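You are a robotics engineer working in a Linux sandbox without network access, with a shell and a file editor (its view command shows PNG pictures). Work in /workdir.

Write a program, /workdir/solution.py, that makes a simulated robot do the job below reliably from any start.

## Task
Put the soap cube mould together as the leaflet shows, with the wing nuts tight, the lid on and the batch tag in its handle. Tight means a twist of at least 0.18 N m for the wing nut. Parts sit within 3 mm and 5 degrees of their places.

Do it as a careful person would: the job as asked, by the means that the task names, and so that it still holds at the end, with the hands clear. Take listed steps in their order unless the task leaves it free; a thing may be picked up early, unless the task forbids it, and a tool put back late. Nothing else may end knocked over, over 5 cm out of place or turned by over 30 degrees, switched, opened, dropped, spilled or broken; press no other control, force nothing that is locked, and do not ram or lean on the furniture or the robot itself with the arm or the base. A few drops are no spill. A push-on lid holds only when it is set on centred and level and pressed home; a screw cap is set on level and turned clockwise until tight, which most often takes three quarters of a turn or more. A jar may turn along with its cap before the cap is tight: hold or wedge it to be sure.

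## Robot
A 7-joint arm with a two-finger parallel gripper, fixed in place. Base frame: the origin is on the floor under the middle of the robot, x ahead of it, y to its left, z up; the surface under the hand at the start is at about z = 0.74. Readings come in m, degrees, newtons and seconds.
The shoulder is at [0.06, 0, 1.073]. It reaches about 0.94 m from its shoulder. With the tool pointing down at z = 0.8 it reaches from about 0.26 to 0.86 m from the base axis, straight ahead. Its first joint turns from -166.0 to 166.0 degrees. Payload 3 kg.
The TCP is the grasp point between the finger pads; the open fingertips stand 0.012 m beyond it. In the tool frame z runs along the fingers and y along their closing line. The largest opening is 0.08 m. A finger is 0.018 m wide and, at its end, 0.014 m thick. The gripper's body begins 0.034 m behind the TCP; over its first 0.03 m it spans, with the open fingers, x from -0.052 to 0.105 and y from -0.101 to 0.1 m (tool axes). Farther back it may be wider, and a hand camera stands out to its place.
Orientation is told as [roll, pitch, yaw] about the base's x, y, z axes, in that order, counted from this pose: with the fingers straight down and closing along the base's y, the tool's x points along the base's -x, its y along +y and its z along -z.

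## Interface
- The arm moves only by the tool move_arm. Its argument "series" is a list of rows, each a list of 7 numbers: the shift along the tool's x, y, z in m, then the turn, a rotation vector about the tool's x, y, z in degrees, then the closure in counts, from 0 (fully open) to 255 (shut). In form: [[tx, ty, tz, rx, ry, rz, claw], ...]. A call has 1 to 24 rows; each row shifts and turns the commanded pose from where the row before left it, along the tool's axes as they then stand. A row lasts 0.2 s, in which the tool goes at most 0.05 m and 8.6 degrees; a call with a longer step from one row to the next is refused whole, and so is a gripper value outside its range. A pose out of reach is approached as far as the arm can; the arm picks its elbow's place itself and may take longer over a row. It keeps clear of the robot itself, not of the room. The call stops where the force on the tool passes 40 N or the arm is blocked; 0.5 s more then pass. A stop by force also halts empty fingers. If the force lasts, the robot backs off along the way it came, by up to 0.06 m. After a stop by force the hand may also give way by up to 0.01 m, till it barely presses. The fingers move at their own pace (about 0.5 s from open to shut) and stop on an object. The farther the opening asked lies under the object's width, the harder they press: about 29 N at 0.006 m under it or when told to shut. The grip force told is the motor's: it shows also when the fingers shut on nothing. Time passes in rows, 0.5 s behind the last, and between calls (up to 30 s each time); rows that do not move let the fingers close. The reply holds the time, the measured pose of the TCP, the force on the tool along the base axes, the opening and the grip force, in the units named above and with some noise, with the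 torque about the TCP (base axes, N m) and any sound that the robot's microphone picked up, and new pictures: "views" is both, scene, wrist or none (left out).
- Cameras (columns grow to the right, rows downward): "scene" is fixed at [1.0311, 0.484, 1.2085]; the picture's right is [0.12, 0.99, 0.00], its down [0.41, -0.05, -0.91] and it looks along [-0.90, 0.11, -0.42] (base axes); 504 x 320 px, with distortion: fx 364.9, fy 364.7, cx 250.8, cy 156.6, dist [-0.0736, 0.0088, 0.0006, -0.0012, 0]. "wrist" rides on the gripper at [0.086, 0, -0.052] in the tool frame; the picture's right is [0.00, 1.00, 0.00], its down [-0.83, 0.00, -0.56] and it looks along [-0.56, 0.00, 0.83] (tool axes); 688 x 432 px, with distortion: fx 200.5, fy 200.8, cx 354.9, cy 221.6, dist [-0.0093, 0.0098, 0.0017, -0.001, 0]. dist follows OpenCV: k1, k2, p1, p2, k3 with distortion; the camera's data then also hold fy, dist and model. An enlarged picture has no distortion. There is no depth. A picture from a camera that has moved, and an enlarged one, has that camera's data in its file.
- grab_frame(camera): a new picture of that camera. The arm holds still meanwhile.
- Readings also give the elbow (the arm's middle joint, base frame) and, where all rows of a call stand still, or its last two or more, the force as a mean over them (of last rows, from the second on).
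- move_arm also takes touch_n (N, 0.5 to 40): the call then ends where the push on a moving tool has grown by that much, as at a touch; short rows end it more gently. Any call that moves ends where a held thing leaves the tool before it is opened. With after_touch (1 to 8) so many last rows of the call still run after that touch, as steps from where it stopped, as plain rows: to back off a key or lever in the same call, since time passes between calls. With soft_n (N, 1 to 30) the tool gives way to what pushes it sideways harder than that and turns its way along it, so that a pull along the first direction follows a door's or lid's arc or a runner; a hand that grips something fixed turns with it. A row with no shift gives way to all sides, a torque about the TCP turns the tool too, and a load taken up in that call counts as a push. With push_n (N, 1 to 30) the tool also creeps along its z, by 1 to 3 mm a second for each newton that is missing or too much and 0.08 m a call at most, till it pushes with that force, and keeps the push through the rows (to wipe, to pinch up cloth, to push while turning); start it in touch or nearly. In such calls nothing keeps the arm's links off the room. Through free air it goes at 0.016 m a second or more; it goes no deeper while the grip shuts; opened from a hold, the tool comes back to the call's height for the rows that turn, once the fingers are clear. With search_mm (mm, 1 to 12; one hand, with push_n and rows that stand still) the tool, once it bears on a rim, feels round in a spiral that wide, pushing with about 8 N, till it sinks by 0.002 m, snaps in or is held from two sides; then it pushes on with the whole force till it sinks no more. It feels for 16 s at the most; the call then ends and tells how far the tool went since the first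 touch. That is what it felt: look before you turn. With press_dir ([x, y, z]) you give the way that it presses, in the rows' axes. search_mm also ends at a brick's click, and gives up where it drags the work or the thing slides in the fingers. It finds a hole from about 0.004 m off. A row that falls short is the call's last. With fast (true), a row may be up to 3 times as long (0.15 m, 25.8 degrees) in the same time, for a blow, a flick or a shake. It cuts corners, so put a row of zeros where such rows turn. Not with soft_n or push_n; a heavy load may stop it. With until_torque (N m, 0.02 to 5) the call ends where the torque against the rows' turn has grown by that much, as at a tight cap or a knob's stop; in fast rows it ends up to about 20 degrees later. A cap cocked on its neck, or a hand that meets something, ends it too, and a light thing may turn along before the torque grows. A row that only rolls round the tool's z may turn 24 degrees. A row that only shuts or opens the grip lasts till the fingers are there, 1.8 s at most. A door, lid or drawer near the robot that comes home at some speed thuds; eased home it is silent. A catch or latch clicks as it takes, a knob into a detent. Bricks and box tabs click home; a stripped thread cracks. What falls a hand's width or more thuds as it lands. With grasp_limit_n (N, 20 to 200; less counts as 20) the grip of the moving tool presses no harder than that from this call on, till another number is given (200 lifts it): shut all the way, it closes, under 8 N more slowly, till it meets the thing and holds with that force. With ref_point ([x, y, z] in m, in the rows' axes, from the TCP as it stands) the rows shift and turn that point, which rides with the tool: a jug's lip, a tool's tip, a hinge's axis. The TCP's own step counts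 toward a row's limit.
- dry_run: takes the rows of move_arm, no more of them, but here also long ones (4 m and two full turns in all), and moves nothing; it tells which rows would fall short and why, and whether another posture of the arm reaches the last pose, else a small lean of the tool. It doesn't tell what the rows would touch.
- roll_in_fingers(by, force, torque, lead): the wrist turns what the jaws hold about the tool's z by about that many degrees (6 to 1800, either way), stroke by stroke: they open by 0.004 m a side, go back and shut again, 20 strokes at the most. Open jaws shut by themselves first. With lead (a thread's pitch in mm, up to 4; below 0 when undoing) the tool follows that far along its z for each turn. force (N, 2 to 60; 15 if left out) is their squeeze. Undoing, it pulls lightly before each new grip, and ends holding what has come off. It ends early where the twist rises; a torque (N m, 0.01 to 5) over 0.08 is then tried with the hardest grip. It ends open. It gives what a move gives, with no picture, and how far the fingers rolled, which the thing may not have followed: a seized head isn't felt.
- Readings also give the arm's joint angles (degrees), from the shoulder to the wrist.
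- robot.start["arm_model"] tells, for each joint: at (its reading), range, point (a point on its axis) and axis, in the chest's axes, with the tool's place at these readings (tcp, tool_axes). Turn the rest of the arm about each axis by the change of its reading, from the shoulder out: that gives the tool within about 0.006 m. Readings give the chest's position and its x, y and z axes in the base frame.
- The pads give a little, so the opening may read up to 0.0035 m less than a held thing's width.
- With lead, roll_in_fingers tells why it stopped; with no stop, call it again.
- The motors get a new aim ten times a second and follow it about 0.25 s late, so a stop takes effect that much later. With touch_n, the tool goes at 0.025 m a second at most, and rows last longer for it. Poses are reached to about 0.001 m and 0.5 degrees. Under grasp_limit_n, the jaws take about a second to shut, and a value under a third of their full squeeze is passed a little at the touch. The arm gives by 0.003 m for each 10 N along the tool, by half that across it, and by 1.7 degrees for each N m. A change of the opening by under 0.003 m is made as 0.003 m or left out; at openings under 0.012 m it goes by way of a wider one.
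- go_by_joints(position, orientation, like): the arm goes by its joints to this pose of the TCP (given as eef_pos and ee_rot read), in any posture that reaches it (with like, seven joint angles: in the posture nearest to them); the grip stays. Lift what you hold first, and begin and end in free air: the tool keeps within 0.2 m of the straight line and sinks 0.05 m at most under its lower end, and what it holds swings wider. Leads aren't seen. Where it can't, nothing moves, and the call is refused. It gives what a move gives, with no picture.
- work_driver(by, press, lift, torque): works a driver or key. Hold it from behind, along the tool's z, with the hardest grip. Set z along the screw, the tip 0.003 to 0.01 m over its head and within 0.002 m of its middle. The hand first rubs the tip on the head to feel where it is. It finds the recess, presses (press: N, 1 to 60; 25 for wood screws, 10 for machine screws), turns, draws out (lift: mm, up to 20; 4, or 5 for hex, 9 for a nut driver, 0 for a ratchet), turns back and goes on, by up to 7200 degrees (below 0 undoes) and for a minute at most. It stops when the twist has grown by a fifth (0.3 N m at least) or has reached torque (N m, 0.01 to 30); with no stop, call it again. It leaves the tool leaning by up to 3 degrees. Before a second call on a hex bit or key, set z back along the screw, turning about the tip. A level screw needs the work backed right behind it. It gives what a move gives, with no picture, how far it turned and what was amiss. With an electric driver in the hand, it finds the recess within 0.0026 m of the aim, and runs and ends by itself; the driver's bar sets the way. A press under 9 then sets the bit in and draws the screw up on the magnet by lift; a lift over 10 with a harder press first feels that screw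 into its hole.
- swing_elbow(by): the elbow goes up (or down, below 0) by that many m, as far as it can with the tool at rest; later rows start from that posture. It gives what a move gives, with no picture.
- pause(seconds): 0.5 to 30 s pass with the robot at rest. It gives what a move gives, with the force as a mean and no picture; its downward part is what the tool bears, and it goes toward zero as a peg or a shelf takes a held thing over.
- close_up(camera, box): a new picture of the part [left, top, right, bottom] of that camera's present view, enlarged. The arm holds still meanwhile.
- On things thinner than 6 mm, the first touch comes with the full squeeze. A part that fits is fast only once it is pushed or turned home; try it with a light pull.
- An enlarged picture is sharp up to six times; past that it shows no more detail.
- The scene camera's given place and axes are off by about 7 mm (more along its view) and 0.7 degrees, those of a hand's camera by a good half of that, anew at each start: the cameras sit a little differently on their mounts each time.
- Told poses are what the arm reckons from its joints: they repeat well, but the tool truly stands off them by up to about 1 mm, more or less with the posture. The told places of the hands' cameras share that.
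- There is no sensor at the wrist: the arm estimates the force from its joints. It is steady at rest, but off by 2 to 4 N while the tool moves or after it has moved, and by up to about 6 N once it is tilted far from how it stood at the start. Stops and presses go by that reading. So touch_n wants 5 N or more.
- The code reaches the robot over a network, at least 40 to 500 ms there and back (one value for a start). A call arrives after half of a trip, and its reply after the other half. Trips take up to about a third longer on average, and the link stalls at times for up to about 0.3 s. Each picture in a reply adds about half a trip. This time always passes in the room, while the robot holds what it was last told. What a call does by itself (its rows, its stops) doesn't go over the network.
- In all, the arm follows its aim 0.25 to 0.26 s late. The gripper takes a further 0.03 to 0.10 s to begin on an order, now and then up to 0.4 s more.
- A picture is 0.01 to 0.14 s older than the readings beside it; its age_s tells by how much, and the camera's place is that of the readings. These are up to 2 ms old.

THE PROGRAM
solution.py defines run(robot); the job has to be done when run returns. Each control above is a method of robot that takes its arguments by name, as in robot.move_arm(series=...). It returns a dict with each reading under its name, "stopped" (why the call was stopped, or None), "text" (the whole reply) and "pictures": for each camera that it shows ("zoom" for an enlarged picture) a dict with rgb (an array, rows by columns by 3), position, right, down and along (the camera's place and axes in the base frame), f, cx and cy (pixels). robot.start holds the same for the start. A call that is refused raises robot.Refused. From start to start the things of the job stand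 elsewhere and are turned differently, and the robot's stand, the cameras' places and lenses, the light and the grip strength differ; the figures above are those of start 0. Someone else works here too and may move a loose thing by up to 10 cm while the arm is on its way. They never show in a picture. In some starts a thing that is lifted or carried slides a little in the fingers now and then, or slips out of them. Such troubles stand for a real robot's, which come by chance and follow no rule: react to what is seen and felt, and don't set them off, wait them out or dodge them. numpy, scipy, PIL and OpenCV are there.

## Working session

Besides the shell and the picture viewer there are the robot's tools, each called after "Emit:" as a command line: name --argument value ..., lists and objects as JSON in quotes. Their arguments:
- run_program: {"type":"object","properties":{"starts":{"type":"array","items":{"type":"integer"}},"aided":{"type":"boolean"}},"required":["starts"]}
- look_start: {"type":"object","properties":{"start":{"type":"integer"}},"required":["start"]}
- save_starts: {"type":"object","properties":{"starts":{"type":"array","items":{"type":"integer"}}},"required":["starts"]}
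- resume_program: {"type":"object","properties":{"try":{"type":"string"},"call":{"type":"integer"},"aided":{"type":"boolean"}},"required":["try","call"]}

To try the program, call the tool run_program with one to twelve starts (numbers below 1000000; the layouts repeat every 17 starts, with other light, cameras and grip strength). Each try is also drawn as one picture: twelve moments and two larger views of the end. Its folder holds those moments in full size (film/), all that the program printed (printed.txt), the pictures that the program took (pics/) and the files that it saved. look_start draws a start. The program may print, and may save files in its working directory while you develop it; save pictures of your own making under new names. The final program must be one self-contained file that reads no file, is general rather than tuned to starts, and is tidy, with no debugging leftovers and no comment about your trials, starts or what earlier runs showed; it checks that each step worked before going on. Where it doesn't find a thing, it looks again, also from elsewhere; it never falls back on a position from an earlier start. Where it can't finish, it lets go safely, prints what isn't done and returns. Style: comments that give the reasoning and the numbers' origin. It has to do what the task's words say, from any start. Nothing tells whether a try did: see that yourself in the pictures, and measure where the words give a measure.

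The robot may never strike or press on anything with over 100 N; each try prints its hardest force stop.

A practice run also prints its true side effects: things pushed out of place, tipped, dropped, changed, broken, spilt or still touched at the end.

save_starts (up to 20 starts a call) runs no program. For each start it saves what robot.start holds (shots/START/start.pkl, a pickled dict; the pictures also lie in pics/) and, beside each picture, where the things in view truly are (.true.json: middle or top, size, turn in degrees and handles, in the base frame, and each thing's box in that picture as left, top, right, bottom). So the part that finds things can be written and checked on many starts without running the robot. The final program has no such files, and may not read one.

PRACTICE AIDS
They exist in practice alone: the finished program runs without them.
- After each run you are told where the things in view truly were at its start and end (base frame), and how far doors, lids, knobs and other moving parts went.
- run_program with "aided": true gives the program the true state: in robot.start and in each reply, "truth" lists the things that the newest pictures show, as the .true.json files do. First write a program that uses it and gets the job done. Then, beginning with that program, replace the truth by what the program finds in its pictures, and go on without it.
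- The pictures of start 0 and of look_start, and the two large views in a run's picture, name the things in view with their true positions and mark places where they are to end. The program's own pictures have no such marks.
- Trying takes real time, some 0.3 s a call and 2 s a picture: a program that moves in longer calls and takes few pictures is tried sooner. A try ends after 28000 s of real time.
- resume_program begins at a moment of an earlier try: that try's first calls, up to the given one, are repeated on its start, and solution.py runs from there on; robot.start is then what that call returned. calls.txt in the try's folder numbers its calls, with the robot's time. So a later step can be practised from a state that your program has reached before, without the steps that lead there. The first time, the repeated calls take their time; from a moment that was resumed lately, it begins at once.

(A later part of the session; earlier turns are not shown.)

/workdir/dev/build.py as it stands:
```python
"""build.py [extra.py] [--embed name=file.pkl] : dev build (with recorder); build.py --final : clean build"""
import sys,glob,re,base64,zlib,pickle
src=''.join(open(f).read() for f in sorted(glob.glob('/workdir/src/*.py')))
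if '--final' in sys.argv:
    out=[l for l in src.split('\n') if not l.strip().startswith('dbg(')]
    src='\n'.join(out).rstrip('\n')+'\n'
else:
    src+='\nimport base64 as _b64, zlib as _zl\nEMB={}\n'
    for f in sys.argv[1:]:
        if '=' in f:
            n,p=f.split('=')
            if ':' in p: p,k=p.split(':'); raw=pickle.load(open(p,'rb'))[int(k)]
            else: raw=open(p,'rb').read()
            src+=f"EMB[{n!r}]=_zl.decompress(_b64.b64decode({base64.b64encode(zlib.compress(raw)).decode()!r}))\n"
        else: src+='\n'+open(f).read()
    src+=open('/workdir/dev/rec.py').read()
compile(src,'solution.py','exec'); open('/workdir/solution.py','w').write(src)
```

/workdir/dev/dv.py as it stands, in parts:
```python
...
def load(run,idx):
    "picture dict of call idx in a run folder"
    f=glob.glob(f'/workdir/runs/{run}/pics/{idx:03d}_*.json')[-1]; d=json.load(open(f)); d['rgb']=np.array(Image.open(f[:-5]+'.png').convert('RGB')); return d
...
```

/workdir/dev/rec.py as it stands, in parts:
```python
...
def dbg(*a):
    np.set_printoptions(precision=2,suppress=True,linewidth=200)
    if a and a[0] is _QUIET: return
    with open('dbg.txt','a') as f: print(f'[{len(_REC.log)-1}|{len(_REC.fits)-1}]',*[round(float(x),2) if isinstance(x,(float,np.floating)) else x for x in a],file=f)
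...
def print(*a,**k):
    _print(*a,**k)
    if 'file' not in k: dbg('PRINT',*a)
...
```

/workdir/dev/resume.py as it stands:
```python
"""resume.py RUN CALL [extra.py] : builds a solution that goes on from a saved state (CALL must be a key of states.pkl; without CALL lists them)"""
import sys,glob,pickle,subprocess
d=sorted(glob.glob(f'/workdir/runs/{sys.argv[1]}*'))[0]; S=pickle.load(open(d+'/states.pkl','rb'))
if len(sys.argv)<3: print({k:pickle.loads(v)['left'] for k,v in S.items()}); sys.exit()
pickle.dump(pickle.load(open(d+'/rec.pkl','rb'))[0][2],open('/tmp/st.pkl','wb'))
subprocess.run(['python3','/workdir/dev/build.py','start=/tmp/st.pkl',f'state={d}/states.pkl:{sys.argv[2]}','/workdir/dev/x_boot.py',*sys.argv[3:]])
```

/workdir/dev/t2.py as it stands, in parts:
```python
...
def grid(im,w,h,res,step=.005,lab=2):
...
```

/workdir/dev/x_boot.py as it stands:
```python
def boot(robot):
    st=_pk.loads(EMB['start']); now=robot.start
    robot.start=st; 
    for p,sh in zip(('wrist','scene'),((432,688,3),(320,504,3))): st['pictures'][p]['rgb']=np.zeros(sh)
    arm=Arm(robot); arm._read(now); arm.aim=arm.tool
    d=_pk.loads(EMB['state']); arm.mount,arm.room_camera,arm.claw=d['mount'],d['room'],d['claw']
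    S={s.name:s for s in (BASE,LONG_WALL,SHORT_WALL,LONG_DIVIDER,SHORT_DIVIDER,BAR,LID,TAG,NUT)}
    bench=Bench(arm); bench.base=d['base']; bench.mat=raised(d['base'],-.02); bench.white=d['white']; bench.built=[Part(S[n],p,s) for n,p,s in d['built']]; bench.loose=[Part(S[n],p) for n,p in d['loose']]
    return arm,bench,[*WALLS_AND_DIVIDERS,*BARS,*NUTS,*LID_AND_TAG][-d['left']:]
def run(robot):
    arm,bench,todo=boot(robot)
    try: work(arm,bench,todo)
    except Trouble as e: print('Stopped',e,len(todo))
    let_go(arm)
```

```bash
cd /workdir && cat dev/dv.py dev/t28.py dev/sub.py; ls runs/030_start36; tail -60 runs/030_start36/dbg.txt
```

```text
import sys,pickle,glob,json,time,os
for f in sorted(glob.glob('/workdir/src/*.py')): exec(compile(open(f).read(),f,'exec'))
from PIL import Image, ImageDraw
np.set_printoptions(precision=2,suppress=True,linewidth=170)
MT=pose((.086,-.0016,-.0518),Rotation.from_matrix(np.array([[0,1,0],[-.827,0,-.5622],[-.5622,0,.827]]).T).as_matrix())
def overlay(view,things,others=(),scale=2,crop=False,hand=False,gain=1.):
    im=cv2.resize(np.clip(view.rgb*gain,0,255).astype(np.uint8),None,fx=scale,fy=scale,interpolation=cv2.INTER_CUBIC)
    if hand and len(view.hand):
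        u,v=np.meshgrid(np.arange(0,view.extent[0],4),np.arange(0,view.extent[1],4)); uv=np.c_[u.ravel(),v.ravel()]
        P=apply(view.camera,np.c_[(uv-view.centre)/view.focal,np.ones(len(uv))])
        for q in uv[view.hidden(P,view.hand)]: cv2.circle(im,tuple(int(a) for a in (q+.5)*scale),1,(255,0,255),-1)
    e=Edges(view,things,others,.001) if things else None
    if e is not None and len(e.points):
        g,w=e.match(np.zeros(len(e.points)),np.hypot(1,.4*MM/e.pixel_size))
        for p,n,ww in zip(e.pixels,e.normals,w):
            t=np.array([n[1],-n[0]])*2.5/scale; a=((p-t+.5)*scale-.5)*16; b=((p+t+.5)*scale-.5)*16
            cv2.line(im,tuple(int(x) for x in a),tuple(int(x) for x in b),(0,255,0) if ww>.5 else (255,255,0) if ww>.15 else (255,0,0),1,cv2.LINE_AA,4)
        if crop:
            lo=np.maximum((e.pixels.min(0)-15)*scale,0).astype(int); hi=((e.pixels.max(0)+15)*scale).astype(int); im=im[lo[1]:hi[1],lo[0]:hi[0]]
    return im
def sheet(ims,out='/workdir/m1.png',width=1500,labels=None):
    x=y=h=0; pos=[]
    for i in ims:
        if x+i.shape[1]>width and x>0: x=0;y+=h+3;h=0
        pos.append((x,y)); x+=i.shape[1]+3; h=max(h,i.shape[0])
    W=Image.new('RGB',(max(p[0]+i.shape[1] for p,i in zip(pos,ims)),y+h)); d=ImageDraw.Draw(W)
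    for k,(p,i) in enumerate(zip(pos,ims)):
        W.paste(Image.fromarray(np.ascontiguousarray(i).astype(np.uint8)),p)
        if labels: d.text((p[0]+2,p[1]+2),str(labels[k]),fill=(255,255,0))
    W.save(out)
def mmdeg(step): return np.array(step)*[1e3,1e3,1e3,1,1,1]
def dbg(*a): print(*a)
def load(run,idx):
    "picture dict of call idx in a run folder"
    f=glob.glob(f'/workdir/runs/{run}/pics/{idx:03d}_*.json')[-1]; d=json.load(open(f)); d['rgb']=np.array(Image.open(f[:-5]+'.png').convert('RGB')); return d
def zooms(run): return [int(os.path.basename(f)[:3]) for f in sorted(glob.glob(f'/workdir/runs/{run}/pics/*_zoom.json'))]
def pics(run): return [int(os.path.basename(f)[:3]) for f in sorted(glob.glob(f'/workdir/runs/{run}/pics/*.json'))]
SHN={s.name:s for s in (BASE,LONG_WALL,SHORT_WALL,LONG_DIVIDER,SHORT_DIVIDER,BAR,LID,TAG,NUT)}
def rundir(run): return sorted(glob.glob(f'/workdir/runs/{run}*'))[0]
def nth(run,k):
    f=sorted(glob.glob(rundir(run)+'/pics/*_zoom.json'),key=lambda f:int(os.path.basename(f).split('_')[0]))[k]; d=json.load(open(f)); d['rgb']=np.array(Image.open(f[:-5]+'.png').convert('RGB')); return d
def fits(run): return pickle.load(open(rundir(run)+'/fits.pkl','rb'))
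def refit(run,k):
    "views, freedoms, others of a recorded fit"
    f=fits(run)[k]; P=[Part(SHN[n],p) for n,p in f['parts']]; V=[View(nth(run,o),c,t,op) for o,c,t,op in f['views']]
    return V,[Freedom([P[i] for i in idx],sp,se,pv,None if v is None else V[v]) for idx,sp,se,pv,v,_ in f['freedoms']],[Part(SHN[n],p) for n,p in f['others']]
def show_fit(fit,scale=1.5,gain=1.2,crop=False):
    return [overlay(v,[Part(p.shape,fit.place_of(p,v)) for p in fit.parts],fit.others,scale=scale,gain=gain,crop=crop) for v in fit.views]
SURVEY={s:(f'013_start{s}' if s in (1,2,5,6,7) else f'014_start{s}') for s in range(17)}
def survey(s):
    run=SURVEY[s]; d=pickle.load(open(rundir(run)+'/survey.pkl','rb'))
    d['views']=[View(nth(run,o),c,t,op) for o,t,c,op in d['views']]; return d
SH={'long mould wall':LONG_WALL,'short mould wall':SHORT_WALL,'long divider':LONG_DIVIDER,'short divider':SHORT_DIVIDER,'clamp bar':BAR,'mould lid':LID,'batch tag':TAG,'wing nut':NUT}
def true_parts(s):
    th={}
    for t in survey_truth(s): th[(t['name'],tuple(t['centre']))]=t
    for c in ('scene','wrist'):
        for t in json.load(open(f'/workdir/shots/{s}/pics/000_{c}.true.json'))['things']: th[(t['name'],tuple(t['centre']))]=t
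    out=[]
    for t in th.values():
        if t['name'] in SH:
            sh=SH[t['name']]; p=Part(sh,standing(np.array(t['centre'])-(0,0,sh.size[2]/2),t['yaw']-(90 if sh is BAR else 0))); p.t=t
            if not any(q.shape is sh and distance(q.place,p.place)<.003 for q in out): out.append(p)
    return out
def survey_truth(s): return pickle.load(open(rundir(SURVEY[s])+'/survey.pkl','rb'))['truth']
class _R: pass
def restore(run,call):
    "arm, bench (as saved at that call) and the call log"
    d=rundir(run); L=pickle.load(open(d+'/rec.pkl','rb')); r=_R(); r.start=L[0][2]
    for p,sh in zip(('wrist','scene'),((432,688,3),(320,504,3))): r.start['pictures'][p]['rgb']=np.zeros(sh)
    arm=Arm(r); s=pickle.loads(pickle.load(open(d+'/states.pkl','rb'))[call]); arm.mount,arm.room_camera=s['mount'],s['room']
    bench=Bench(arm); bench.base=s['base']; bench.mat=raised(s['base'],-.02); bench.white=s['white']; bench.built=[Part(SHN[n],p,q) for n,p,q in s['built']]; bench.loose=[Part(SHN[n],p) for n,p in s['loose']]
    return arm,bench,L
def views_of(run,arm,L,a,b,camera='wrist'):
    out=[]; w=.08
    for i,(n,k,r) in enumerate(L[:b+1]):
        w=r.get('gripper_width',w)
        if i>=a and n=='close_up' and k['camera']==camera:
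            p=nth(run,r['pictures']['zoom']['ordinal'])
            if camera=='wrist': t=told_camera(p)@inv(arm.told_mount); out.append(View(p,t@arm.mount,t,w))
            else: out.append(View(p,arm.room_camera))
    return out
exec(open('/workdir/dev/dv.py').read())
arm,bench,L=restore('024_start26',777); V=views_of('024_start26',arm,L,431,446)
bench.ground=g=Ground(V,bench.mat@FIELD_MIDDLE,FIELD,bench.white,bench.around()); print([apply(inv(bench.base),s)[:2].round(3)*1e3 for s in g.spots])
nf=NutFitter(arm,bench); grasp,_,_=nf.plan_start(bench.base@NUTS[3].place)
nut=[p for p in bench.loose if p.shape is NUT][0]; place=nut.place.copy(); mid=apply(place,NUT_MIDDLE[:3,3])
print(tilt_of(place),apply(inv(bench.base),mid)*1e3)
roomy=g.bare[np.argmax(g.room)]
for name,at,dz in (('there',mid,0),('by tag',apply(bench.base,(.425,-.17,0)),0),('edge',apply(bench.base,(.36,-.245,0)),0),('roomy',roomy,.009)):
  print(name)
  for a in range(0,360,45):
    nut.place=shift(at[0],at[1],mid[2]+dz)@turn('z',a)@shift(*-mid)@place; t=time.time(); S=nf.roomy_spots(nut,grasp); r=nf.plan_righting(nut,S) or nf.plan_shift(nut,S)
    if r is None or time.time()-t>5: print('   none' if r is None else '   slow',a,time.time()-t)
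print(time.time()-t)
def sub(p,*pairs):
    s=open('/workdir/'+p).read()
    for a,b in pairs:
        assert s.count(a)==1,(p,a[:70],s.count(a))
        s=s.replace(a,b)
    open('/workdir/'+p,'w').write(s)
calls.txt
dbg.txt
film
film.png
fits.pkl
pics
printed.txt
rec.pkl
solution.py
states.pkl
[728|533]   down  (0, 0, 0.4) [ 0.19  0.21 56.77  0.43 -0.05 -0.08] [-1.3  2.2  6.8]
[732|534]   mould [ 0.15 -0.08  0.14  0.01  0.01 -0.08] 0.91 | part [-0.   -0.01  0.02  0.07 -0.06 -0.15] 0.91 283
[732|535]   mould [ 0.15 -0.09  0.14  0.01  0.01 -0.08] 0.91 | part [ 0.   -0.01  0.02  0.07 -0.07 -0.15] 0.91 283
[732|535]   down  (0, 0, -0.4) [ 0.39  0.2  56.44  0.39  0.01 -0.06] [-0.7  2.6  5.7]
[734|535]    stopped: stopped in row 4: the force on the tool changed by as much as was aske [-1.3  3.9  2.1] [ 0.06 -0.16  0.  ] 20.0
[736|536]   mould [-0.22 -0.23  0.2  -0.02  0.01 -0.06] 0.9 | part [-0.02  0.    0.02  0.02 -0.06  0.01] 0.91 283
[736|537]   mould [-0.22 -0.23  0.2  -0.02  0.01 -0.06] 0.9 | part [-0.02  0.    0.03  0.02 -0.07  0.01] 0.91 283
[736|537]   down  (0.7, 0.7, 0) [ 0.55  0.66 56.49  0.24 -0.02 -0.01] [-1.3  3.9  2.1]
[740|538]   mould [ 0.28 -0.    0.23  0.    0.02 -0.03] 0.9 | part [-0.02  0.01  0.01  0.17  0.05 -0.03] 0.91 283
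[740|539]   mould [ 0.29 -0.    0.22  0.    0.02 -0.03] 0.9 | part [-0.02  0.01  0.01  0.17  0.05 -0.03] 0.91 283
[740|539]   down  (-0.7, -0.7, 0) [ 0.35  0.3  56.23  0.4  -0.09 -0.05] [0.8 6.5 4.3]
[744|540]   mould [ 0.06 -0.1   0.19 -0.    0.02 -0.07] 0.9 | part [ 0.01  0.   -0.    0.09  0.04  0.03] 0.91 283
[744|541]   mould [ 0.06 -0.1   0.19 -0.    0.02 -0.07] 0.9 | part [ 0.01  0.   -0.    0.09  0.04  0.03] 0.91 283
[744|541]   down  (0.7, -0.7, 0) [ 0.28  0.39 56.27  0.39 -0.02 -0.01] [-2.   3.5  6.3]
[748|542]   mould [-0.17  0.15  0.28  0.01  0.02 -0.  ] 0.91 | part [ 0.01  0.01 -0.03 -0.09  0.01 -0.02] 0.91 283
[748|543]   mould [-0.17  0.15  0.28  0.01  0.02 -0.  ] 0.91 | part [ 0.01  0.01 -0.04 -0.09  0.01 -0.02] 0.91 283
[748|543]   down  (-0.7, 0.7, 0) [ 0.44  0.32 56.4   0.09 -0.03  0.01] [0.1 1.  7.6]
[752|544]   mould [ 0.27 -0.32  0.12  0.01  0.02  0.02] 0.91 | part [-0.01 -0.    0.01  0.03  0.02  0.01] 0.91 283
[752|545]   mould [ 0.27 -0.32  0.11  0.01  0.02  0.02] 0.91 | part [-0.01 -0.    0.01  0.03  0.02  0.01] 0.91 283
[752|545]   down  (0, 0, 0) [ 0.31  0.62 56.45  0.31 -0.05 -0.01] [-0.5  2.6  7.7]
[756|546]   mould [ 0.09 -0.04  0.12  0.01  0.02 -0.  ] 0.9 | part [-0.   -0.01  0.01  0.09  0.    0.01] 0.91 283
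[756|547]   mould [ 0.09 -0.04  0.12  0.01  0.02 -0.  ] 0.9 | part [-0.   -0.01  0.01  0.09  0.    0.01] 0.91 283
[756|547]   down  (0, 0, 0) [ 0.23  0.62 56.54  0.5  -0.05 -0.02] [-1.   5.7  6.4]
[760|548]   mould [-0.   -0.    0.08  0.01  0.03 -0.01] 0.91 | part [ 0.01  0.    0.03  0.09 -0.02 -0.  ] 0.91 283
[760|549]   mould [-0.   -0.    0.07  0.01  0.03 -0.01] 0.91 | part [ 0.01  0.    0.03  0.09 -0.02 -0.  ] 0.91 283
[760|549]   down  (0, 0, 0) [ 0.31  0.48 56.65  0.59 -0.04 -0.01] [0.1 6.6 5.4]
[764|550]   mould [-0.06  0.17 -0.03 -0.    0.01 -0.  ] 0.9 | part [-0.01  0.01 -0.03 -0.15 -0.06 -0.04] 0.91 285
[764|551]   mould [-0.06  0.17 -0.03  0.    0.01 -0.  ] 0.9 | part [-0.    0.01 -0.03 -0.15 -0.06 -0.04] 0.91 285
[764|551]   down  (0, 0.7, 0) [ 0.39  0.54 56.89 -0.25 -0.06 -0.08] [-0.5  0.6  6.7]
[768|552]   mould [-0.11 -0.09  0.15  0.    0.01 -0.01] 0.9 | part [-0.03 -0.01  0.04  0.02 -0.01 -0.  ] 0.91 283
[768|553]   mould [-0.11 -0.09  0.14  0.    0.01 -0.01] 0.9 | part [-0.03 -0.01  0.04  0.02 -0.01 -0.  ] 0.91 283
[768|553]   down  (0, -0.7, 0) [ 0.67  0.37 56.37  0.17 -0.06 -0.07] [0.5 5.7 6.5]
[772|554]   mould [ 0.1   0.02  0.22  0.    0.01 -0.01] 0.9 | part [ 0.02  0.   -0.03 -0.01 -0.01  0.01] 0.91 283
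[772|555]   mould [ 0.11  0.02  0.22  0.    0.01 -0.01] 0.9 | part [ 0.02  0.   -0.03 -0.01 -0.01  0.01] 0.91 283
[772|555]   down  (0.7, 0, 0) [ 0.46  0.37 56.42  0.06 -0.05 -0.07] [-0.4  4.5  5.1]
[776|556]   mould [ 0.05 -0.04  0.18  0.    0.01  0.01] 0.9 | part [-0.03  0.    0.    0.12 -0.04 -0.03] 0.91 283
[776|557]   mould [ 0.05 -0.05  0.18  0.01  0.01  0.01] 0.9 | part [-0.03  0.    0.    0.12 -0.04 -0.03] 0.91 283
[776|557]   down  (-0.7, 0, 0) [ 0.36  0.33 56.45  0.07 -0.   -0.04] [0.5 4.3 5.5]
[780|558]   mould [-0.01  0.09  0.28  0.01  0.02  0.02] 0.9 | part [0.01 0.02 0.03 0.07 0.02 0.16] 0.91 283
[780|559]   mould [-0.01  0.09  0.28  0.01  0.02  0.02] 0.9 | part [0.01 0.02 0.03 0.07 0.02 0.16] 0.91 283
[780|559]   down  (0, 0, 0.4) [ 0.23  0.18 56.22  0.14 -0.04 -0.02] [-2.8  3.2  5. ]
[784|560]   mould [ 0.14 -0.14  0.07  0.01  0.01 -0.02] 0.9 | part [-0.04 -0.01 -0.01  0.08  0.1  -0.04] 0.91 284
[784|561]   mould [ 0.14 -0.14  0.07  0.01  0.01 -0.02] 0.9 | part [-0.05 -0.01 -0.01  0.08  0.1  -0.04] 0.91 284
[784|561]   down  (0, 0, -0.4) [ 0.51  0.55 56.64  0.02 -0.03 -0.06] [-1.1  1.5  5.2]
[786|561]    stopped: stopped in row 4: the force on the tool changed by as much as was aske [-2.3  0.7  1.9] [ 0.14 -0.17  0.21] 20.0
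[788|562]   mould [ 0.06  0.28  0.2   0.02  0.02 -0.07] 0.91 | part [-0.06 -0.01 -0.03 -0.17  0.1  -0.08] 0.91 284
[788|563]   mould [ 0.06  0.28  0.2   0.02  0.01 -0.07] 0.91 | part [-0.07 -0.01 -0.03 -0.17  0.11 -0.08] 0.91 284
[788|563]   down  (0.7, 0.7, 0) [ 0.59  0.23 56.63 -0.45 -0.03 -0.01] [-2.3  0.7  1.9]
[792|564]   mould [-0.03  0.01  0.07  0.02  0.01  0.06] 0.9 | part [-0.01 -0.01 -0.03 -0.08  0.02  0.1 ] 0.91 283
[792|565]   mould [-0.03  0.01  0.07  0.02  0.01  0.06] 0.9 | part [-0.01 -0.01 -0.03 -0.08  0.02  0.1 ] 0.91 283
[792|565]   down  (-0.7, -0.7, 0) [ 0.52  0.04 56.59  0.46 -0.04 -0.06] [0.6 5.  5.3]
[796|566]   mould [ 0.13 -0.02  0.1   0.01  0.02 -0.03] 0.91 | part [-0.01  0.    0.03  0.03  0.02  0.05] 0.91 283
[796|567]   mould [ 0.13 -0.02  0.1   0.01  0.02 -0.02] 0.91 | part [-0.01  0.    0.03  0.03  0.02  0.05] 0.91 283
[796|567]   down  (0.7, -0.7, 0) [ 0.66  0.01 56.44  0.4  -0.07 -0.09] [-2.4  3.6  5.7]
[800|568]   mould [ 0.25 -0.09  0.42  0.    0.02 -0.01] 0.9 | part [-0.05 -0.    0.03 -0.1  -0.01  0.03] 0.91 283
[800|569]   mould [ 0.25 -0.09  0.42  0.    0.02 -0.01] 0.9 | part [-0.05 -0.    0.03 -0.09 -0.01  0.03] 0.91 283
[800|569]   down  (-0.7, 0.7, 0) [ 0.22  0.26 56.49  0.11 -0.06 -0.01] [-2.   1.7  6.1]
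[801|569] PRINT Stopped: the long wall would not go in. Not done: long wall, long wall, short wall, short wall, long divider, long divider, short divider, short divider, short divider, short divider, clamp bar, clamp bar, wing nut, wing nut, wing nut, wing nut, lid, batch tag.
[805|569]    stopped: stopped in row 8: the force on the tool changed by as much as was aske [ 0.6 -1.2  1.1] [0.1  0.13 0.29] 20.0
[807|569] PRINT real s 1495 cpu 189
```

```bash
cd /workdir && head -40 runs/030_start36/dbg.txt | cut -c1-170; grep -n "down \|=====\|PRINT" runs/030_start36/dbg.txt | sed -n 1,45p | cut -c1-150
```

```text
[3|0] base [196.   689.78 769.  ] 177.6 [186.99 718.87 770.68] 178.52 0.94
[22|12]   mount [ 0.29  0.09  1.96 -0.12  0.3   0.1 ] base [184.95 720.41 769.45] tilt 0.08 rms 0.37 1.21
[23|14] room camera [  0.67 -11.17 -12.73  -0.9    0.24  -0.2 ] 0.94 [194.23 194.68 188.78]
[38|32] survey 5 views, missing ['wing nut']
[42|33]   part  [-0.05  0.2   0.22  0.02  0.01  0.01] 0.9 0.93 117
[47|33]   lifted 35.4 [ 0.7 -0.3  0.4] [ 0.08 -0.14 -0.08]
[51|33]    stopped: stopped in row 3: the force on the tool changed by as much as was aske [ 1.3  0.4 -0.4] [0.02 0.04 0.06] 35.4
[52|33] ===== long wall grasp 0 0 0 yaw 179 way 0.0 t 84.6
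[57|35]   part  [-0.05 -0.15 -0.07 -0.12 -0.05 -0.08] 0.92 0.83 149
[62|35]   lifted 20.0 [ 0.  -1.  -3.8] [ 0.21 -0.17 -0.06]
[67|36]   mould [ 0.38 -0.02 -0.03 -0.    0.01 -0.01] 0.92 | part [-0.08 -0.19 -0.55  0.56 -0.12  0.04] 0.89 286
[67|37]   mould [ 0.38 -0.01 -0.01  0.    0.01 -0.02] 0.92 | part [-0.06 -0.19 -0.57  0.57 -0.13  0.04] 0.89 286
[71|38]   mould [-0.02  0.1   0.27 -0.    0.02  0.  ] 0.93 | part [-0.04 -0.04 -0.11  0.14  0.12 -0.04] 0.91 285
[71|39]   mould [-0.02  0.1   0.28 -0.    0.02  0.  ] 0.93 | part [-0.04 -0.04 -0.11  0.14  0.13 -0.04] 0.91 285
[71|39]   down  (0, 0, 0) [ 0.02  0.24 56.53  0.2  -0.02 -0.01] [-1.2 -1.7  5.2]
[75|40]   mould [0.04 0.03 0.27 0.01 0.01 0.01] 0.93 | part [-0.02 -0.   -0.05  0.05  0.04 -0.  ] 0.91 285
[75|41]   mould [0.04 0.03 0.27 0.01 0.01 0.01] 0.93 | part [-0.02 -0.   -0.05  0.05  0.04 -0.  ] 0.91 285
[75|41]   down  (0, 0, 0) [ 0.32  0.37 56.47  0.24 -0.05 -0.01] [-0.5 -2.9  6.3]
[79|42]   mould [-0.   -0.05  0.29  0.    0.01 -0.  ] 0.93 | part [ 0.02 -0.01 -0.01  0.01  0.    0.01] 0.9 285
[79|43]   mould [-0.   -0.05  0.29  0.    0.01 -0.  ] 0.93 | part [ 0.02 -0.01 -0.01  0.01  0.    0.01] 0.9 285
[79|43]   down  (0, 0, 0) [ 0.14  0.53 56.37  0.26 -0.06 -0.01] [-0.8 -2.5  7.2]
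[83|44]   mould [0.01 0.06 0.31 0.01 0.02 0.  ] 0.93 | part [-0.01 -0.   -0.02 -0.02 -0.    0.  ] 0.91 285
[83|45]   mould [0.01 0.06 0.31 0.01 0.02 0.  ] 0.93 | part [-0.01 -0.   -0.03 -0.02 -0.    0.  ] 0.91 285
[83|45]   down  (0, 0.7, 0) [ 0.11  0.35 56.46  0.24 -0.06 -0.02] [-0.3 -1.9  5.4]
[87|46]   mould [-0.07 -0.32  0.12  0.01  0.01  0.  ] 0.92 | part [-0.   -0.01  0.03  0.05  0.04  0.01] 0.9 286
[87|47]   mould [-0.07 -0.32  0.12  0.01  0.01  0.  ] 0.92 | part [-0.   -0.01  0.04  0.05  0.04  0.01] 0.9 286
[87|47]   down  (0, -0.7, 0) [ 0.16  0.46 56.52  0.59  0.01 -0.03] [1.8 3.1 5.8]
[91|48]   mould [-0.   -0.18  0.17  0.01  0.02  0.02] 0.93 | part [ 0.02  0.02 -0.06 -0.03  0.01 -0.02] 0.9 285
[91|49]   mould [-0.   -0.18  0.17  0.01  0.02  0.02] 0.93 | part [ 0.02  0.02 -0.06 -0.03  0.01 -0.02] 0.9 285
[91|49]   down  (0.7, 0, 0) [ 0.39  0.53 56.43  0.45 -0.   -0.03] [0.3 0.2 6.6]
[95|50]   mould [-0.25 -0.24  0.16  0.01  0.04  0.  ] 0.93 | part [-0.   -0.02  0.    0.12 -0.05 -0.01] 0.91 285
[95|51]   mould [-0.25 -0.24  0.16  0.01  0.04  0.  ] 0.93 | part [ 0.   -0.02  0.    0.12 -0.05 -0.01] 0.91 285
[95|51]   down  (-0.7, 0, 0) [-0.62  0.44 56.45  0.57 -0.08 -0.03] [0.2 0.9 6.9]
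[99|52]   mould [-0.19 -0.3   0.09  0.    0.03  0.15] 0.93 | part [0.03 0.03 0.01 0.06 0.04 0.11] 0.91 286
[99|53]   mould [-0.19 -0.3   0.09  0.    0.03  0.15] 0.93 | part [0.03 0.03 0.01 0.06 0.04 0.11] 0.91 286
[99|53]   down  (0, 0, 0.4) [ 0.65  0.44 56.6   0.34 -0.01 -0.09] [0.9 2.8 6.3]
[103|54]   mould [ 0.3  -0.47  0.19  0.    0.03 -0.13] 0.94 | part [-0.02 -0.02 -0.05 -0.02  0.17 -0.14] 0.91 287
[103|55]   mould [ 0.3  -0.46  0.19  0.    0.03 -0.13] 0.94 | part [-0.02 -0.02 -0.05 -0.02  0.18 -0.14] 0.91 287
[103|55]   down  (0, 0, -0.4) [-0.46  0.24 56.55  0.12 -0.08 -0.01] [-0.9 -1.3  5.4]
[107|56]   mould [ 0.24 -0.11  0.13  0.01  0.03 -0.02] 0.93 | part [ 0.02  0.    0.01 -0.01 -0.02  0.02] 0.91 287
8:[52|33] ===== long wall grasp 0 0 0 yaw 179 way 0.0 t 84.6
15:[71|39]   down  (0, 0, 0) [ 0.02  0.24 56.53  0.2  -0.02 -0.01] [-1.2 -1.7  5.2]
18:[75|41]   down  (0, 0, 0) [ 0.32  0.37 56.47  0.24 -0.05 -0.01] [-0.5 -2.9  6.3]
21:[79|43]   down  (0, 0, 0) [ 0.14  0.53 56.37  0.26 -0.06 -0.01] [-0.8 -2.5  7.2]
24:[83|45]   down  (0, 0.7, 0) [ 0.11  0.35 56.46  0.24 -0.06 -0.02] [-0.3 -1.9  5.4]
27:[87|47]   down  (0, -0.7, 0) [ 0.16  0.46 56.52  0.59  0.01 -0.03] [1.8 3.1 5.8]
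30:[91|49]   down  (0.7, 0, 0) [ 0.39  0.53 56.43  0.45 -0.   -0.03] [0.3 0.2 6.6]
33:[95|51]   down  (-0.7, 0, 0) [-0.62  0.44 56.45  0.57 -0.08 -0.03] [0.2 0.9 6.9]
36:[99|53]   down  (0, 0, 0.4) [ 0.65  0.44 56.6   0.34 -0.01 -0.09] [0.9 2.8 6.3]
39:[103|55]   down  (0, 0, -0.4) [-0.46  0.24 56.55  0.12 -0.08 -0.01] [-0.9 -1.3  5.4]
42:[107|57]   down  (0.7, 0.7, 0) [ 0.4   0.18 56.6   0.11 -0.06 -0.02] [-0.7  0.9  5.8]
45:[111|59]   down  (-0.7, -0.7, 0) [ 0.2   0.32 56.45  0.52 -0.05 -0.04] [1.6 4.6 2.7]
49:[115|61]   down  (0.7, -0.7, 0) [ 0.69  0.09 56.64  0.76 -0.   -0.02] [-1.8  4.4 -0.3]
52:[119|63]   down  (-0.7, 0.7, 0) [-0.06  0.51 56.59 -0.47 -0.03 -0.08] [1.6 1.2 6.6]
55:[123|65]   down  (0, 0, 0) [ 0.08  0.12 56.49 -0.09 -0.02 -0.07] [0.2 4.5 6.2]
58:[127|67]   down  (0, 0, 0) [ 0.12  0.12 56.71 -0.17 -0.02 -0.07] [0.1 1.1 6.6]
61:[131|69]   down  (0, 0, 0) [ 0.64  0.44 56.82 -0.11 -0.01 -0.07] [0.1 1.2 5.2]
64:[135|71]   down  (0, 0.7, 0) [ 0.16  0.12 56.47 -0.13 -0.03 -0.06] [0.4 2.3 3.9]
67:[139|73]   down  (0, -0.7, 0) [-0.09  0.23 56.6  -0.08 -0.02 -0.1 ] [1.9 2.1 5.1]
70:[143|75]   down  (0.7, 0, 0) [ 0.5   0.44 56.32 -0.35 -0.07 -0.07] [0.3 1.4 4.3]
73:[147|77]   down  (-0.7, 0, 0) [ 0.1   0.33 56.71 -0.59 -0.03 -0.04] [1.8 1.3 6.7]
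76:[151|79]   down  (0, 0, 0.4) [ 0.45  0.44 56.51 -0.28  0.   -0.  ] [0.2 0.6 6.6]
79:[155|81]   down  (0, 0, -0.4) [-0.15 -0.13 56.78 -0.31 -0.02 -0.07] [1.  2.9 5.7]
82:[159|83]   down  (0.7, 0.7, 0) [-0.01  0.14 56.14 -0.52 -0.03 -0.08] [-1.8  2.7  6.7]
85:[163|85]   down  (-0.7, -0.7, 0) [-0.4   0.17 56.72 -0.16 -0.01 -0.08] [-1.6  1.1  7. ]
88:[167|87]   down  (0.7, -0.7, 0) [ 0.04  0.19 56.78 -0.17 -0.05 -0.09] [2.1 3.8 6.8]
91:[171|89]   down  (-0.7, 0.7, 0) [-0.12  0.56 56.47  0.63 -0.01 -0.04] [2.3 9.9 4.6]
92:[172|89] PRINT the long wall would not go in; looking again
97:[214|169] ===== long wall grasp 0 0 0 yaw -179 way 0.0 t 238.6
104:[232|175]   down  (0, 0, 0) [-0.75  0.28 53.43  0.26  1.32  0.  ] [2.6 0.9 3.8]
107:[236|177]   down  (0, 0, 0) [-0.63  0.47 52.62  0.34  1.76 -0.06] [1.9 1.2 3.2]
110:[240|179]   down  (0, 0, 0) [-0.09  0.41 56.48  0.6  -0.06 -0.02] [-0.7 -1.4  7.2]
113:[244|181]   down  (0, 0.7, 0) [-0.22  0.67 56.15  0.21 -0.05 -0.06] [-1.3 -2.9  5.7]
116:[248|183]   down  (0, -0.7, 0) [-0.39  0.51 56.73  0.45 -0.02 -0.05] [0.7 2.6 5.5]
119:[252|185]   down  (0.7, 0, 0) [ 0.28  0.51 56.54  0.28 -0.01 -0.09] [-1.2  0.   8.2]
122:[256|187]   down  (-0.7, 0, 0) [-0.43  0.57 56.42  0.55 -0.04 -0.03] [2.1 1.9 7.7]
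125:[260|189]   down  (0, 0, 0.4) [-0.49  0.21 56.42  0.26  0.02 -0.07] [-0.2  0.7  7.6]
128:[264|191]   down  (0, 0, -0.4) [-0.83  0.59 56.1   0.43 -0.05 -0.08] [0.  2.8 7. ]
131:[268|193]   down  (0.7, 0.7, 0) [ 0.14  0.43 56.62  0.12 -0.02 -0.03] [-1.   1.2  6.7]
134:[272|195]   down  (-0.7, -0.7, 0) [-0.18  0.56 56.6   0.59 -0.03 -0.02] [1.1 3.9 5.2]
137:[276|197]   down  (0.7, -0.7, 0) [-0.24  0.56 56.65  0.66 -0.05 -0.09] [-0.5  4.7  6.6]
140:[280|199]   down  (-0.7, 0.7, 0) [-0.59  0.43 56.34  0.4  -0.   -0.  ] [1.2 2.1 6.1]
143:[284|201]   down  (0, 0, 0) [-0.67  0.51 56.44  0.64 -0.01 -0.1 ] [-0.4  3.7  6.5]
146:[288|203]   down  (0, 0, 0) [-0.75  0.33 56.31  0.87 -0.   -0.06] [1.1 6.8 5.3]
149:[292|205]   down  (0, 0, 0) [-0.71  0.37 56.24  0.95  0.02 -0.05] [2.2 7.  5.6]
```

```bash
cd /workdir && for s in 63 66 55 37 39 44; do echo == $s; grep  "down  (\|=====\|PRINT" runs/030_start$s/dbg.txt | grep -v "set down" | awk '/=====/{printf "\n%s %s:", $3,$4} /down/{gsub(/.*\) /,""); gsub(/\] .*/,"]"); gsub(/ +/," "); split($0,a," "); printf " %s", $0} /PRINT/{printf " %s",$0}' | cut -c1-330 | head -14; done
```

```text
== 63

long wall: [ 0.33 0.07 56.36 -0.12 0.14 -0.04] [ 0.46 -0.18 56.35 -0.16 0.1 -0.03] [-1. 0.15 51.74 -0.12 0.14 -0.04] [ 0.27 0.55 0.46 -0.14 0.1 -0.04]
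long wall: [-0.5 -0.3 55.85 0. 0.03 -0.2 ] [ 0. -0.12 53.25 -0.07 1.31 -0.14] [-0.01 0.46 56.08 0. 0.03 -0.07] [ 0.42 0.49 55.95 0.01 0.05 -0.03] [ 0.13 -0.86 51.51 0.02 0.04 -0.02] [ 0.13 -0.22 0.13 -0.06 -0.07 0.03]
short wall: [-0.59 -0.22 42.39 -0.22 0.14 0.15] [-1.08 0.64 0.07 -0.09 0.34 -0.03]
short wall: [ 0.3 0.06 42.01 0.24 -0.16 0.07] [ 0.34 -0.18 -0.18 0.2 -0.17 -0.1 ]
long divider: [-0.08 -0.57 41.81 -0.24 -0.15 -0.11] [-0.01 0.69 -0.64 -0.27 0.06 0.01]
long divider: [-0.39 -0.05 41.5 -0.29 0.02 -0.03] [ 0.06 0.04 -0.88 -0.29 0.02 -0.1 ]
short divider: [ 0.4 -0.3 41.34 -0.14 -0.36 0.24] [-1.37 -0.59 -0.45 -0.33 0.23 0.2 ]
short divider: [ 0.87 -0.37 40.84 -0.13 -0.19 -0.14] [ 0.34 -0.75 0.01 -0.19 0.15 -0.12]
short divider: [ 0.59 0.08 41.61 -0.34 -0.16 0.15] [ 0.37 -0.35 -0.41 0.07 -0.1 -0.01]
short divider: [ 0.67 -0.69 41.5 -0.29 -0.29 -0.21] [ 0.63 -0.32 -0.79 -0.32 -0.16 -0.18]
clamp bar: [ 0.11 -0.12 6.1 -0. -0.09 0.08] [-0.13 0.1 2.09 0.21 1.21 0.1 ] [ 0.24 0.07 0.14 -0.16 -0.08 0.12]
clamp bar: [ 0.02 0.25 1.06 0.02 -0.03 -0.04]
nut [0.12:
== 66

long wall: [ 0.61 0.15 56.55 0.09 0.05 -0.27] [ 0.54 0.42 56.35 0.12 0.04 -0.28] [-0.41 0.46 52.25 0.07 -0.04 0.18] [ 0.09 0.63 0.8 -0.05 -0.04 -0.01]
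long wall: [ 0.17 -0.2 53.47 0.03 -1.43 0.12] [ 0.26 0.12 53.92 0.33 -1.37 0.07] [-0.98 0.31 56.89 0.21 0.09 -0.11] [ 0.45 0.44 56.75 0.29 0.13 -0.1 ] [-0.32 -0.32 56.61 -0.1 0.14 0.25] [ 0.45 0.39 56.67 0.11 0.06 -0.07] [-0.17 -0.61 51.45 0.06 -0.04 0.03] [ 0.31 0. 0.89 -0.09 0.06 -0.03]
short wall: [ 0.02 -0.14 42.28 0.2 0.03 0.07] [ 0.79 -0.14 0.44 -0.28 -0.33 0.08]
short wall: [-0.38 0.27 42.4 0.06 -0. 0.03] [-0.18 0.22 0.57 0.03 -0.08 -0.11]
long divider: [ 0.05 -0.04 41.71 -0.3 -0.02 0.18] [-0.32 0.9 -0.28 -0.21 0.06 0.1 ]
long divider: [-0.67 0.05 41.31 -0.24 -0.14 0.15] [-0.82 0.51 -0.33 -0.13 0.05 0.07]
short divider: [ 0.14 0.22 41.5 0.45 0.19 0.1 ] [-1.4 0.01 -0.12 0.04 0.41 -0.17]
short divider: [-0.08 -0.02 41.47 0.04 -0.17 0.02] [-1.76 0.37 -0. 0.16 0.36 -0.22]
short divider: [-0.19 -0.26 41.43 -0.34 0.06 0.17] [ 0.54 0.01 0.01 -0.03 -0.01 0.05]
short divider: [ 0.36 0.08 41.71 -0.23 0.04 0.28] [-1.31 -0.13 2.47 -0.16 2.31 0.22] [-0.17 -0.01 3.15 -0.12 0.45 -0.07] [-0.45 0.58 2.87 0.2 -0.24 -0.07] [-0.14 0.02 1. -0.22 0.74 -0. ]
clamp bar: [-0.14 -0.16 1.28 -0.47 0.15 -0.02]
clamp bar: [-0.1 0.02 1.22 -0.21 0.26 0.16]
nut [0.12:
== 55

long wall: [ 0.48 0.17 55.97 0.27 0.1 -0.07] [ 0.39 0.35 56.26 0.24 0.09 -0.1 ] [-0.17 0.37 52.96 0.03 -1.3 -0.22] [ 0.28 0.58 52.18 0.15 -0.18 -0.14] [-0.25 0.5 49.73 0.31 -3.03 -0.31] [ 0.56 0.23 56. -0.08 0.05 0.14] [-1. -0.19 53.79 -0. 1.28 -0.04] [ 0.61 0.32 56.3 0.01 0.05 0.24] [ 0.26 0.25 53.54 0.15 -1.26 -0.2 ] [ 0.75 0.
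long wall: [-0.43 0.23 52.96 -0.05 1.7 -0.08] [-0.37 0.08 53.9 0.17 1.35 -0.06] [-0.46 0.19 51.1 0.13 1.19 -0.04] [ 0.58 0.06 56.49 -0.02 -0.02 -0.06] [ 0.06 -0.6 51.8 0.03 -0.03 -0.03] [ 0.21 -0.23 0.27 -0.27 0.01 -0.16]
short wall: [-0.52 -0.27 42.21 -0.12 0.19 0.06] [ 0.62 -0.1 0.02 -0.7 0.07 0.06]
short wall: [ 0.19 -0.22 42.61 0.04 -0.06 0.03] [ 0.63 -0.51 -0.18 -0.03 -0.17 -0.03]
long divider: [ 0.21 0.54 41.08 0.15 -0.19 0. ] [ 0.18 0.55 -0.79 0.21 0.03 0.01]
long divider: [ 0.34 -0.01 41.28 0.28 -0.01 -0.03] [-0.58 0.51 -0.45 0.42 -0.03 -0.12]
short divider: [-0.5 0.49 41.04 0.02 -0.01 0.06] [-0.74 0.52 -0.63 -0.01 0.16 -0.09]
short divider: [-0.44 -0.17 40.59 0.04 -0.16 -0.22] [-0.69 0.06 -0.8 0.15 0.09 -0.14]
short divider: [-0.06 -0.12 41.47 -0.08 0.2 0.12] [ 0.59 0.43 -0.46 0.09 0.07 0.03]
short divider: [ 0.3 -0.32 41.05 0.06 -0.08 0.08] [ 1.17 -0.23 -0.69 0.24 -0.05 -0.02]
clamp bar: [-0.16 -0.25 3.87 0.07 1.48 0.13] [-0.02 -0.38 3.92 -0.02 1.56 0.16] [0.37 0.11 2.5 0.11 0.27 0.14] [ 0.88 1.04 3.72 -0.07 -2.21 0.06] [-0.32 -0.6 3.55 0.03 1.88 -0. ] [ 0.01 0.47 0.93 -0.47 0.38 0.02]
clamp bar: [ 0.14 0.33 2.36 -0.18 0.05 0. ] [ 0.06 0.35 0.28 -0.3 0.03 0.05]
nut [0.12:
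== 37

long wall: [-0.26 0.16 52.11 0.25 -0.07 -0.04] [-0.43 0.83 0.06 0.14 -0.26 -0.05]
long wall: [-0.4 -0.69 52.13 -0.24 0.01 0.08] [ 0.03 0.11 0.27 -0.2 0.11 0.02]
short wall: [ 0.17 -0.47 42.5 -0.18 -0.05 0.02] [-0.35 -0.36 0.12 -0.63 -0.12 -0.02]
short wall: [-0.14 -0.4 42.26 -0.11 0.01 -0.09] [-0.08 0.3 0.43 -0.22 0.06 -0.14]
long divider: [ 0.43 0.46 41.56 -0.13 0.06 0.11] [ 0.52 0.73 -0.63 -0.25 0.05 -0. ]
long divider: [ 0.53 -0.04 40.84 -0.23 0.16 0.09] [-0.3 -0.87 -0.79 -0.17 0.14 -0.07]
short divider: [ 0.22 0.65 41.83 0.14 -0.03 0.06] [ 0.74 -0.37 -0.3 0.08 0.04 0.01]
short divider: [ 0.24 -0.01 41.42 0.19 0.03 -0.06] [ 0.55 0.41 -0.19 0.03 0.17 -0.02]
short divider: [-0.31 0.5 41.35 0.13 0.21 0.19] [ 0.32 0.22 0.23 -0.24 0.06 0.04]
short divider: [ 0.49 -0.56 41.25 -0.34 0.13 0.01] [ 0.72 0.31 -0.44 0.1 0.14 -0.1 ]
clamp bar: [ 0.66 -0.15 1.79 -0.21 -0.05 -0.04]
clamp bar: [ 0.26 0.57 1.64 0.11 -0.02 -0.22]
nut [0.12:
== 39

long wall: [ 0.47 0.54 51.81 -0.09 -0.08 -0.19] [ 0.5 0.73 0.31 -0.19 -0.09 -0.07]
long wall: [ 0.31 -0.66 52.98 -0.32 -1.54 -0.15] [-0.62 -0.65 53.75 0.26 1.36 0.03] [-0.63 -0.04 51.61 -0.04 0.36 -0.01] [-0.27 -0.07 49.69 -0.08 3.04 -0.16] [-0.3 -0.51 52.25 1.18 2.7 -0.01] [-0.84 0.17 56.02 -0.06 -0.01 -0.3 ] [-0.53 -0.29 56.05 -0.22 -0.05 -0.29] [ 0.01 0.02 56.08 0.11 -0.26 0.34] [-0.24 0.02 53.34 -0.22 1.37
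short wall: [-0.47 0.13 42.31 0.22 -0.05 0.09] [-0.36 0.26 0.05 -0.02 0.1 -0.01]
short wall: [193|88] PRINT the arm was stopped on its way: stopped in row 5: the held thing left the tool; the commanded pose is now the measured one; looking again
short wall: [220|119] PRINT the short wall is not where it was; looking again [257|185] PRINT no short wall was found; looking again [293|250] PRINT no short wall was found; looking again [329|337] PRINT Stopped: no short wall was found. Not done: short wall, long divider, long divider, short divider, short divider, short divide
== 44

long wall: [ 0.04 0.21 51.56 0. -0.1 -0.06] [ 0.16 0.49 0.3 0.09 0.06 -0.02]
long wall: [ 0.6 -0.53 56.61 0.2 -0.1 0.01] [ 0.07 -0.03 52.29 -0.84 -2.01 0. ] [ 0.12 -0.09 53.26 -0.41 -1.58 0.05] [-0.63 0.31 56.53 -0.34 -0.13 -0.07] [ 0.41 -0.33 51.29 0.17 0.59 -0.01] [-0.24 0.3 49.98 -0.19 2.9 -0.03] [-0.5 -1.06 52.35 0.99 1.99 0.01] [ 0.17 -0.07 52.83 -0.01 -1.76 0.01] [ 0.34 -0.02 52.07 0.27 -2.17 0.13]
short wall: [-0.12 0.57 41.76 0.26 -0.07 -0. ] [-0.76 -0.05 0.54 -0.21 0.13 -0.07]
short wall: [ 0.49 -0.23 42.78 -0.36 -0.11 -0.24] [ 1.23 0.23 0.17 0.08 -0.15 -0.25]
long divider: [-0.39 0.12 40.94 -0.28 0.07 0.01] [ 1.1 0.54 -0.49 0.21 0.01 0.03]
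long divider: [ 0.77 0.19 41.53 0.06 -0.21 0.03] [ 0.4 0.49 -0.62 0.01 0.02 -0.02]
short divider: [281|120] PRINT the short divider is not where it was; looking again
short divider: [ 0.52 0.49 41.66 0.2 0.05 -0.14] [-0.69 0.13 -0.18 0.26 0.35 -0.27]
short divider: [ 0.05 0.15 41.2 -0.25 0.1 0.08] [-0.23 -0.04 -0.46 -0.21 0.27 0.06]
short divider: [-0.24 0.14 41.57 0.22 -0.09 -0.36] [ 0.58 0.22 -0.29 0.23 -0.07 0.16]
short divider: [ 0.5 -0.09 41.84 -0.06 -0.16 -0.21] [ 0.4 0.12 -0.63 0.01 -0.12 -0.3 ]
clamp bar: [ 0.31 0.26 19.2 0.3 0. -0.24] [-1.1 0.02 18.05 0.15 0.24 0.28] [ 0.42 0.07 17.59 0. -0.32 -0.21] [-0.49 -0.93 14.33 0.27 0.74 0.17] [ 0.19 0.22 10.99 -0. -0.12 -0.05] [-0.17 -0.3 11.86 0.07 -0.14 -0.05] [ 0.15 0.22 10.63 -0.13 -0.12 -0.03] [ 0.4 -0.55 10.58 -0.16 -0.13 0.4 ] [-0.04 0.12 10.35 0.17 -0.11 -0.1 ] [-0.12
clamp bar: [-0.98 -0.1 5.18 -0. 0.9 -0.18] [-0.99 -0.06 5.11 -0.01 1.03 -0.2 ] [-0.15 -0.53 2.1 -0.19 -0.15 -0.26] [-0.34 -0.14 0.52 0.12 0.02 -0.21]
```

```bash
cd /workdir && python3 -c "
import json
d=json.load(open('shots/0/pics/000_scene.true.json'))
for t in d['things'][:6]: print(t)
"; cat dev/x_aided.py | head -30; cat dev/x_t.py | head -40; python3 dev/resume.py 030_start36
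```

```text
{'name': 'cube mould base', 'centre': [0.165, 0.67, 0.793], 'size': [0.29, 0.18, 0.088], 'yaw': 0.0, 'tilt': 0, 'foot_top_z': [0.749, 0.837], 'box': [236, 126, 323, 201]}
{'name': 'long mould wall', 'centre': [-0.115, 0.565, 0.774], 'size': [0.276, 0.02, 0.05], 'yaw': 0.0, 'tilt': 0, 'foot_top_z': [0.749, 0.799], 'box': [222, 111, 234, 154]}
{'name': 'short mould wall', 'centre': [0.52, 0.605, 0.774], 'size': [0.13, 0.012, 0.05], 'yaw': -90.0, 'tilt': 0, 'foot_top_z': [0.749, 0.799], 'box': [240, 238, 314, 271]}
{'name': 'long divider', 'centre': [0.46, 0.75, 0.771], 'size': [0.207, 0.003, 0.044], 'yaw': 0.0, 'tilt': 0, 'foot_top_z': [0.749, 0.793], 'box': [324, 193, 366, 270]}
{'name': 'clamp bar', 'centre': [0.165, 0.535, 0.762], 'size': [0.036, 0.172, 0.01], 'yaw': 90.0, 'tilt': 0, 'foot_top_z': [0.757, 0.767], 'box': [216, 157, 234, 190]}
{'name': 'long mould wall', 'centre': [-0.115, 0.51, 0.774], 'size': [0.276, 0.02, 0.05], 'yaw': 180.0, 'tilt': 0, 'foot_top_z': [0.749, 0.799], 'box': [207, 111, 216, 156]}
SH={'long mould wall':LONG_WALL,'short mould wall':SHORT_WALL,'long divider':LONG_DIVIDER,'short divider':SHORT_DIVIDER,'clamp bar':BAR,'mould lid':LID,'batch tag':TAG,'wing nut':NUT}
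def aided_bench(robot,arm):
    bench=Bench(arm); T=robot.start['truth']
    b=[t for t in T if t['name']=='cube mould base'][0]
    bench.base=standing((*b['centre'][:2],.769),b['yaw'])
    for t in T:
        if t['name'] in SH:
            s=SH[t['name']]; c=np.array(t['centre'])-(0,0,s.size[2]/2)
            bench.loose.append(Part(s,standing(c,t['yaw']-(90 if s is BAR else 0))))
    return bench
def run(robot):
    arm=Arm(robot); bench=aided_bench(robot,arm); z=bench.base[2,3]
    bench.calibrate()
    for p in bench.loose: p.place=raised(p.place,bench.base[2,3]-z)
    B=Builder(arm,bench)
    try:
        B.make_room()
        for seat in WALLS_AND_DIVIDERS+BARS: B.put_in(seat)
    finally:
        _pk.dump((arm.mount,arm.room_camera,bench.base,[(p.shape.name,p.place,p.seat) for p in bench.built],[(p.shape.name,p.place) for p in bench.loose]),open('state.pkl','wb'))
def run(robot):
    arm=Arm(robot); bench=Bench(arm); bench.find_base(); bench.calibrate(); bench.survey()
    _pk.dump((arm.mount,arm.room_camera,bench.base,[(p.shape.name,p.place,p.seat) for p in bench.built],[(p.shape.name,p.place) for p in bench.loose]),open('state.pkl','wb'))
    N=NutFitter(arm,bench)
    N.ground=Ground(bench.look_round(), bench.mat @ FIELD_MIDDLE, FIELD, bench.white, bench.around())
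    spots=[p for p in N.ground.spots if apply(inv(bench.base),p)[1]<-.1][:4]
    for p in spots:
        q=apply(inv(bench.base),p)
        if q[1]>-.228 and q[0]<.43: continue
        try:
            nut=N.measure(p)
            for k in range(2):
                if nut is None or tilt_of(nut.place)<5: break
                s=N.stand_up(nut); N.ground.bare=N.ground.bare[np.linalg.norm(N.ground.bare-s,axis=1)>.06]
                nut=N.measure(s)
        except Trouble as e: dbg('TROUBLE',e); arm.jaws(.05)
{38: 18, 214: 18, 375: 18, 536: 18, 682: 18}
```

```bash
cd /workdir && cat > dev/t30.py <<'E'
import glob,re,numpy as np,matplotlib
matplotlib.use('Agg'); import matplotlib.pyplot as plt
fig,ax=plt.subplots(2,4,figsize=(15,7.5))
for d in sorted(glob.glob('/workdir/runs/02[4-9]_*')+glob.glob('/workdir/runs/030_*')):
    try: L=open(d+'/dbg.txt').read().split('\n')
    except: continue
    k=-1;cur=None
    for l in L:
        if '=====' in l:
            cur='long wall' in l
        if 'check' in l and cur: k+=1
        m=re.search(r'down  \(.*?\) \[(.*?)\]',l)
        if m and cur:
            s=np.array(m.group(1).split(),float); w=k+1; sg=1 if w==0 else -1
            if w>1: continue
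            for e in (1,-1):
                x=s[0]; y=s[1]+e*124.7*np.radians(s[5]); z=s[2]-e*124.7*np.radians(s[4])
                c='r' if z>55.3 else 'g' if z>40 else 'b'
                a=ax[w][(0 if e*sg>0 else 1)+(2 if 'start36' in d else 0)]; a.plot(sg*x,sg*y,c+'.')
for w in (0,1):
    for j in range(4): ax[w][j].set_xlim(-1.6,1.6); ax[w][j].set_ylim(-1.6,1.6); ax[w][j].grid(); ax[w][j].set_title(f"wall {w} end {'+-'[j%2]}x {'s36' if j>1 else ''}")
plt.tight_layout(); plt.savefig('/workdir/m1.png',dpi=80)
E
python3 dev/t30.py
```

```text
Traceback (most recent call last):
  File "/workdir/dev/t30.py", line 1, in <module>
    import glob,re,numpy as np,matplotlib
ModuleNotFoundError: No module named 'matplotlib'
```

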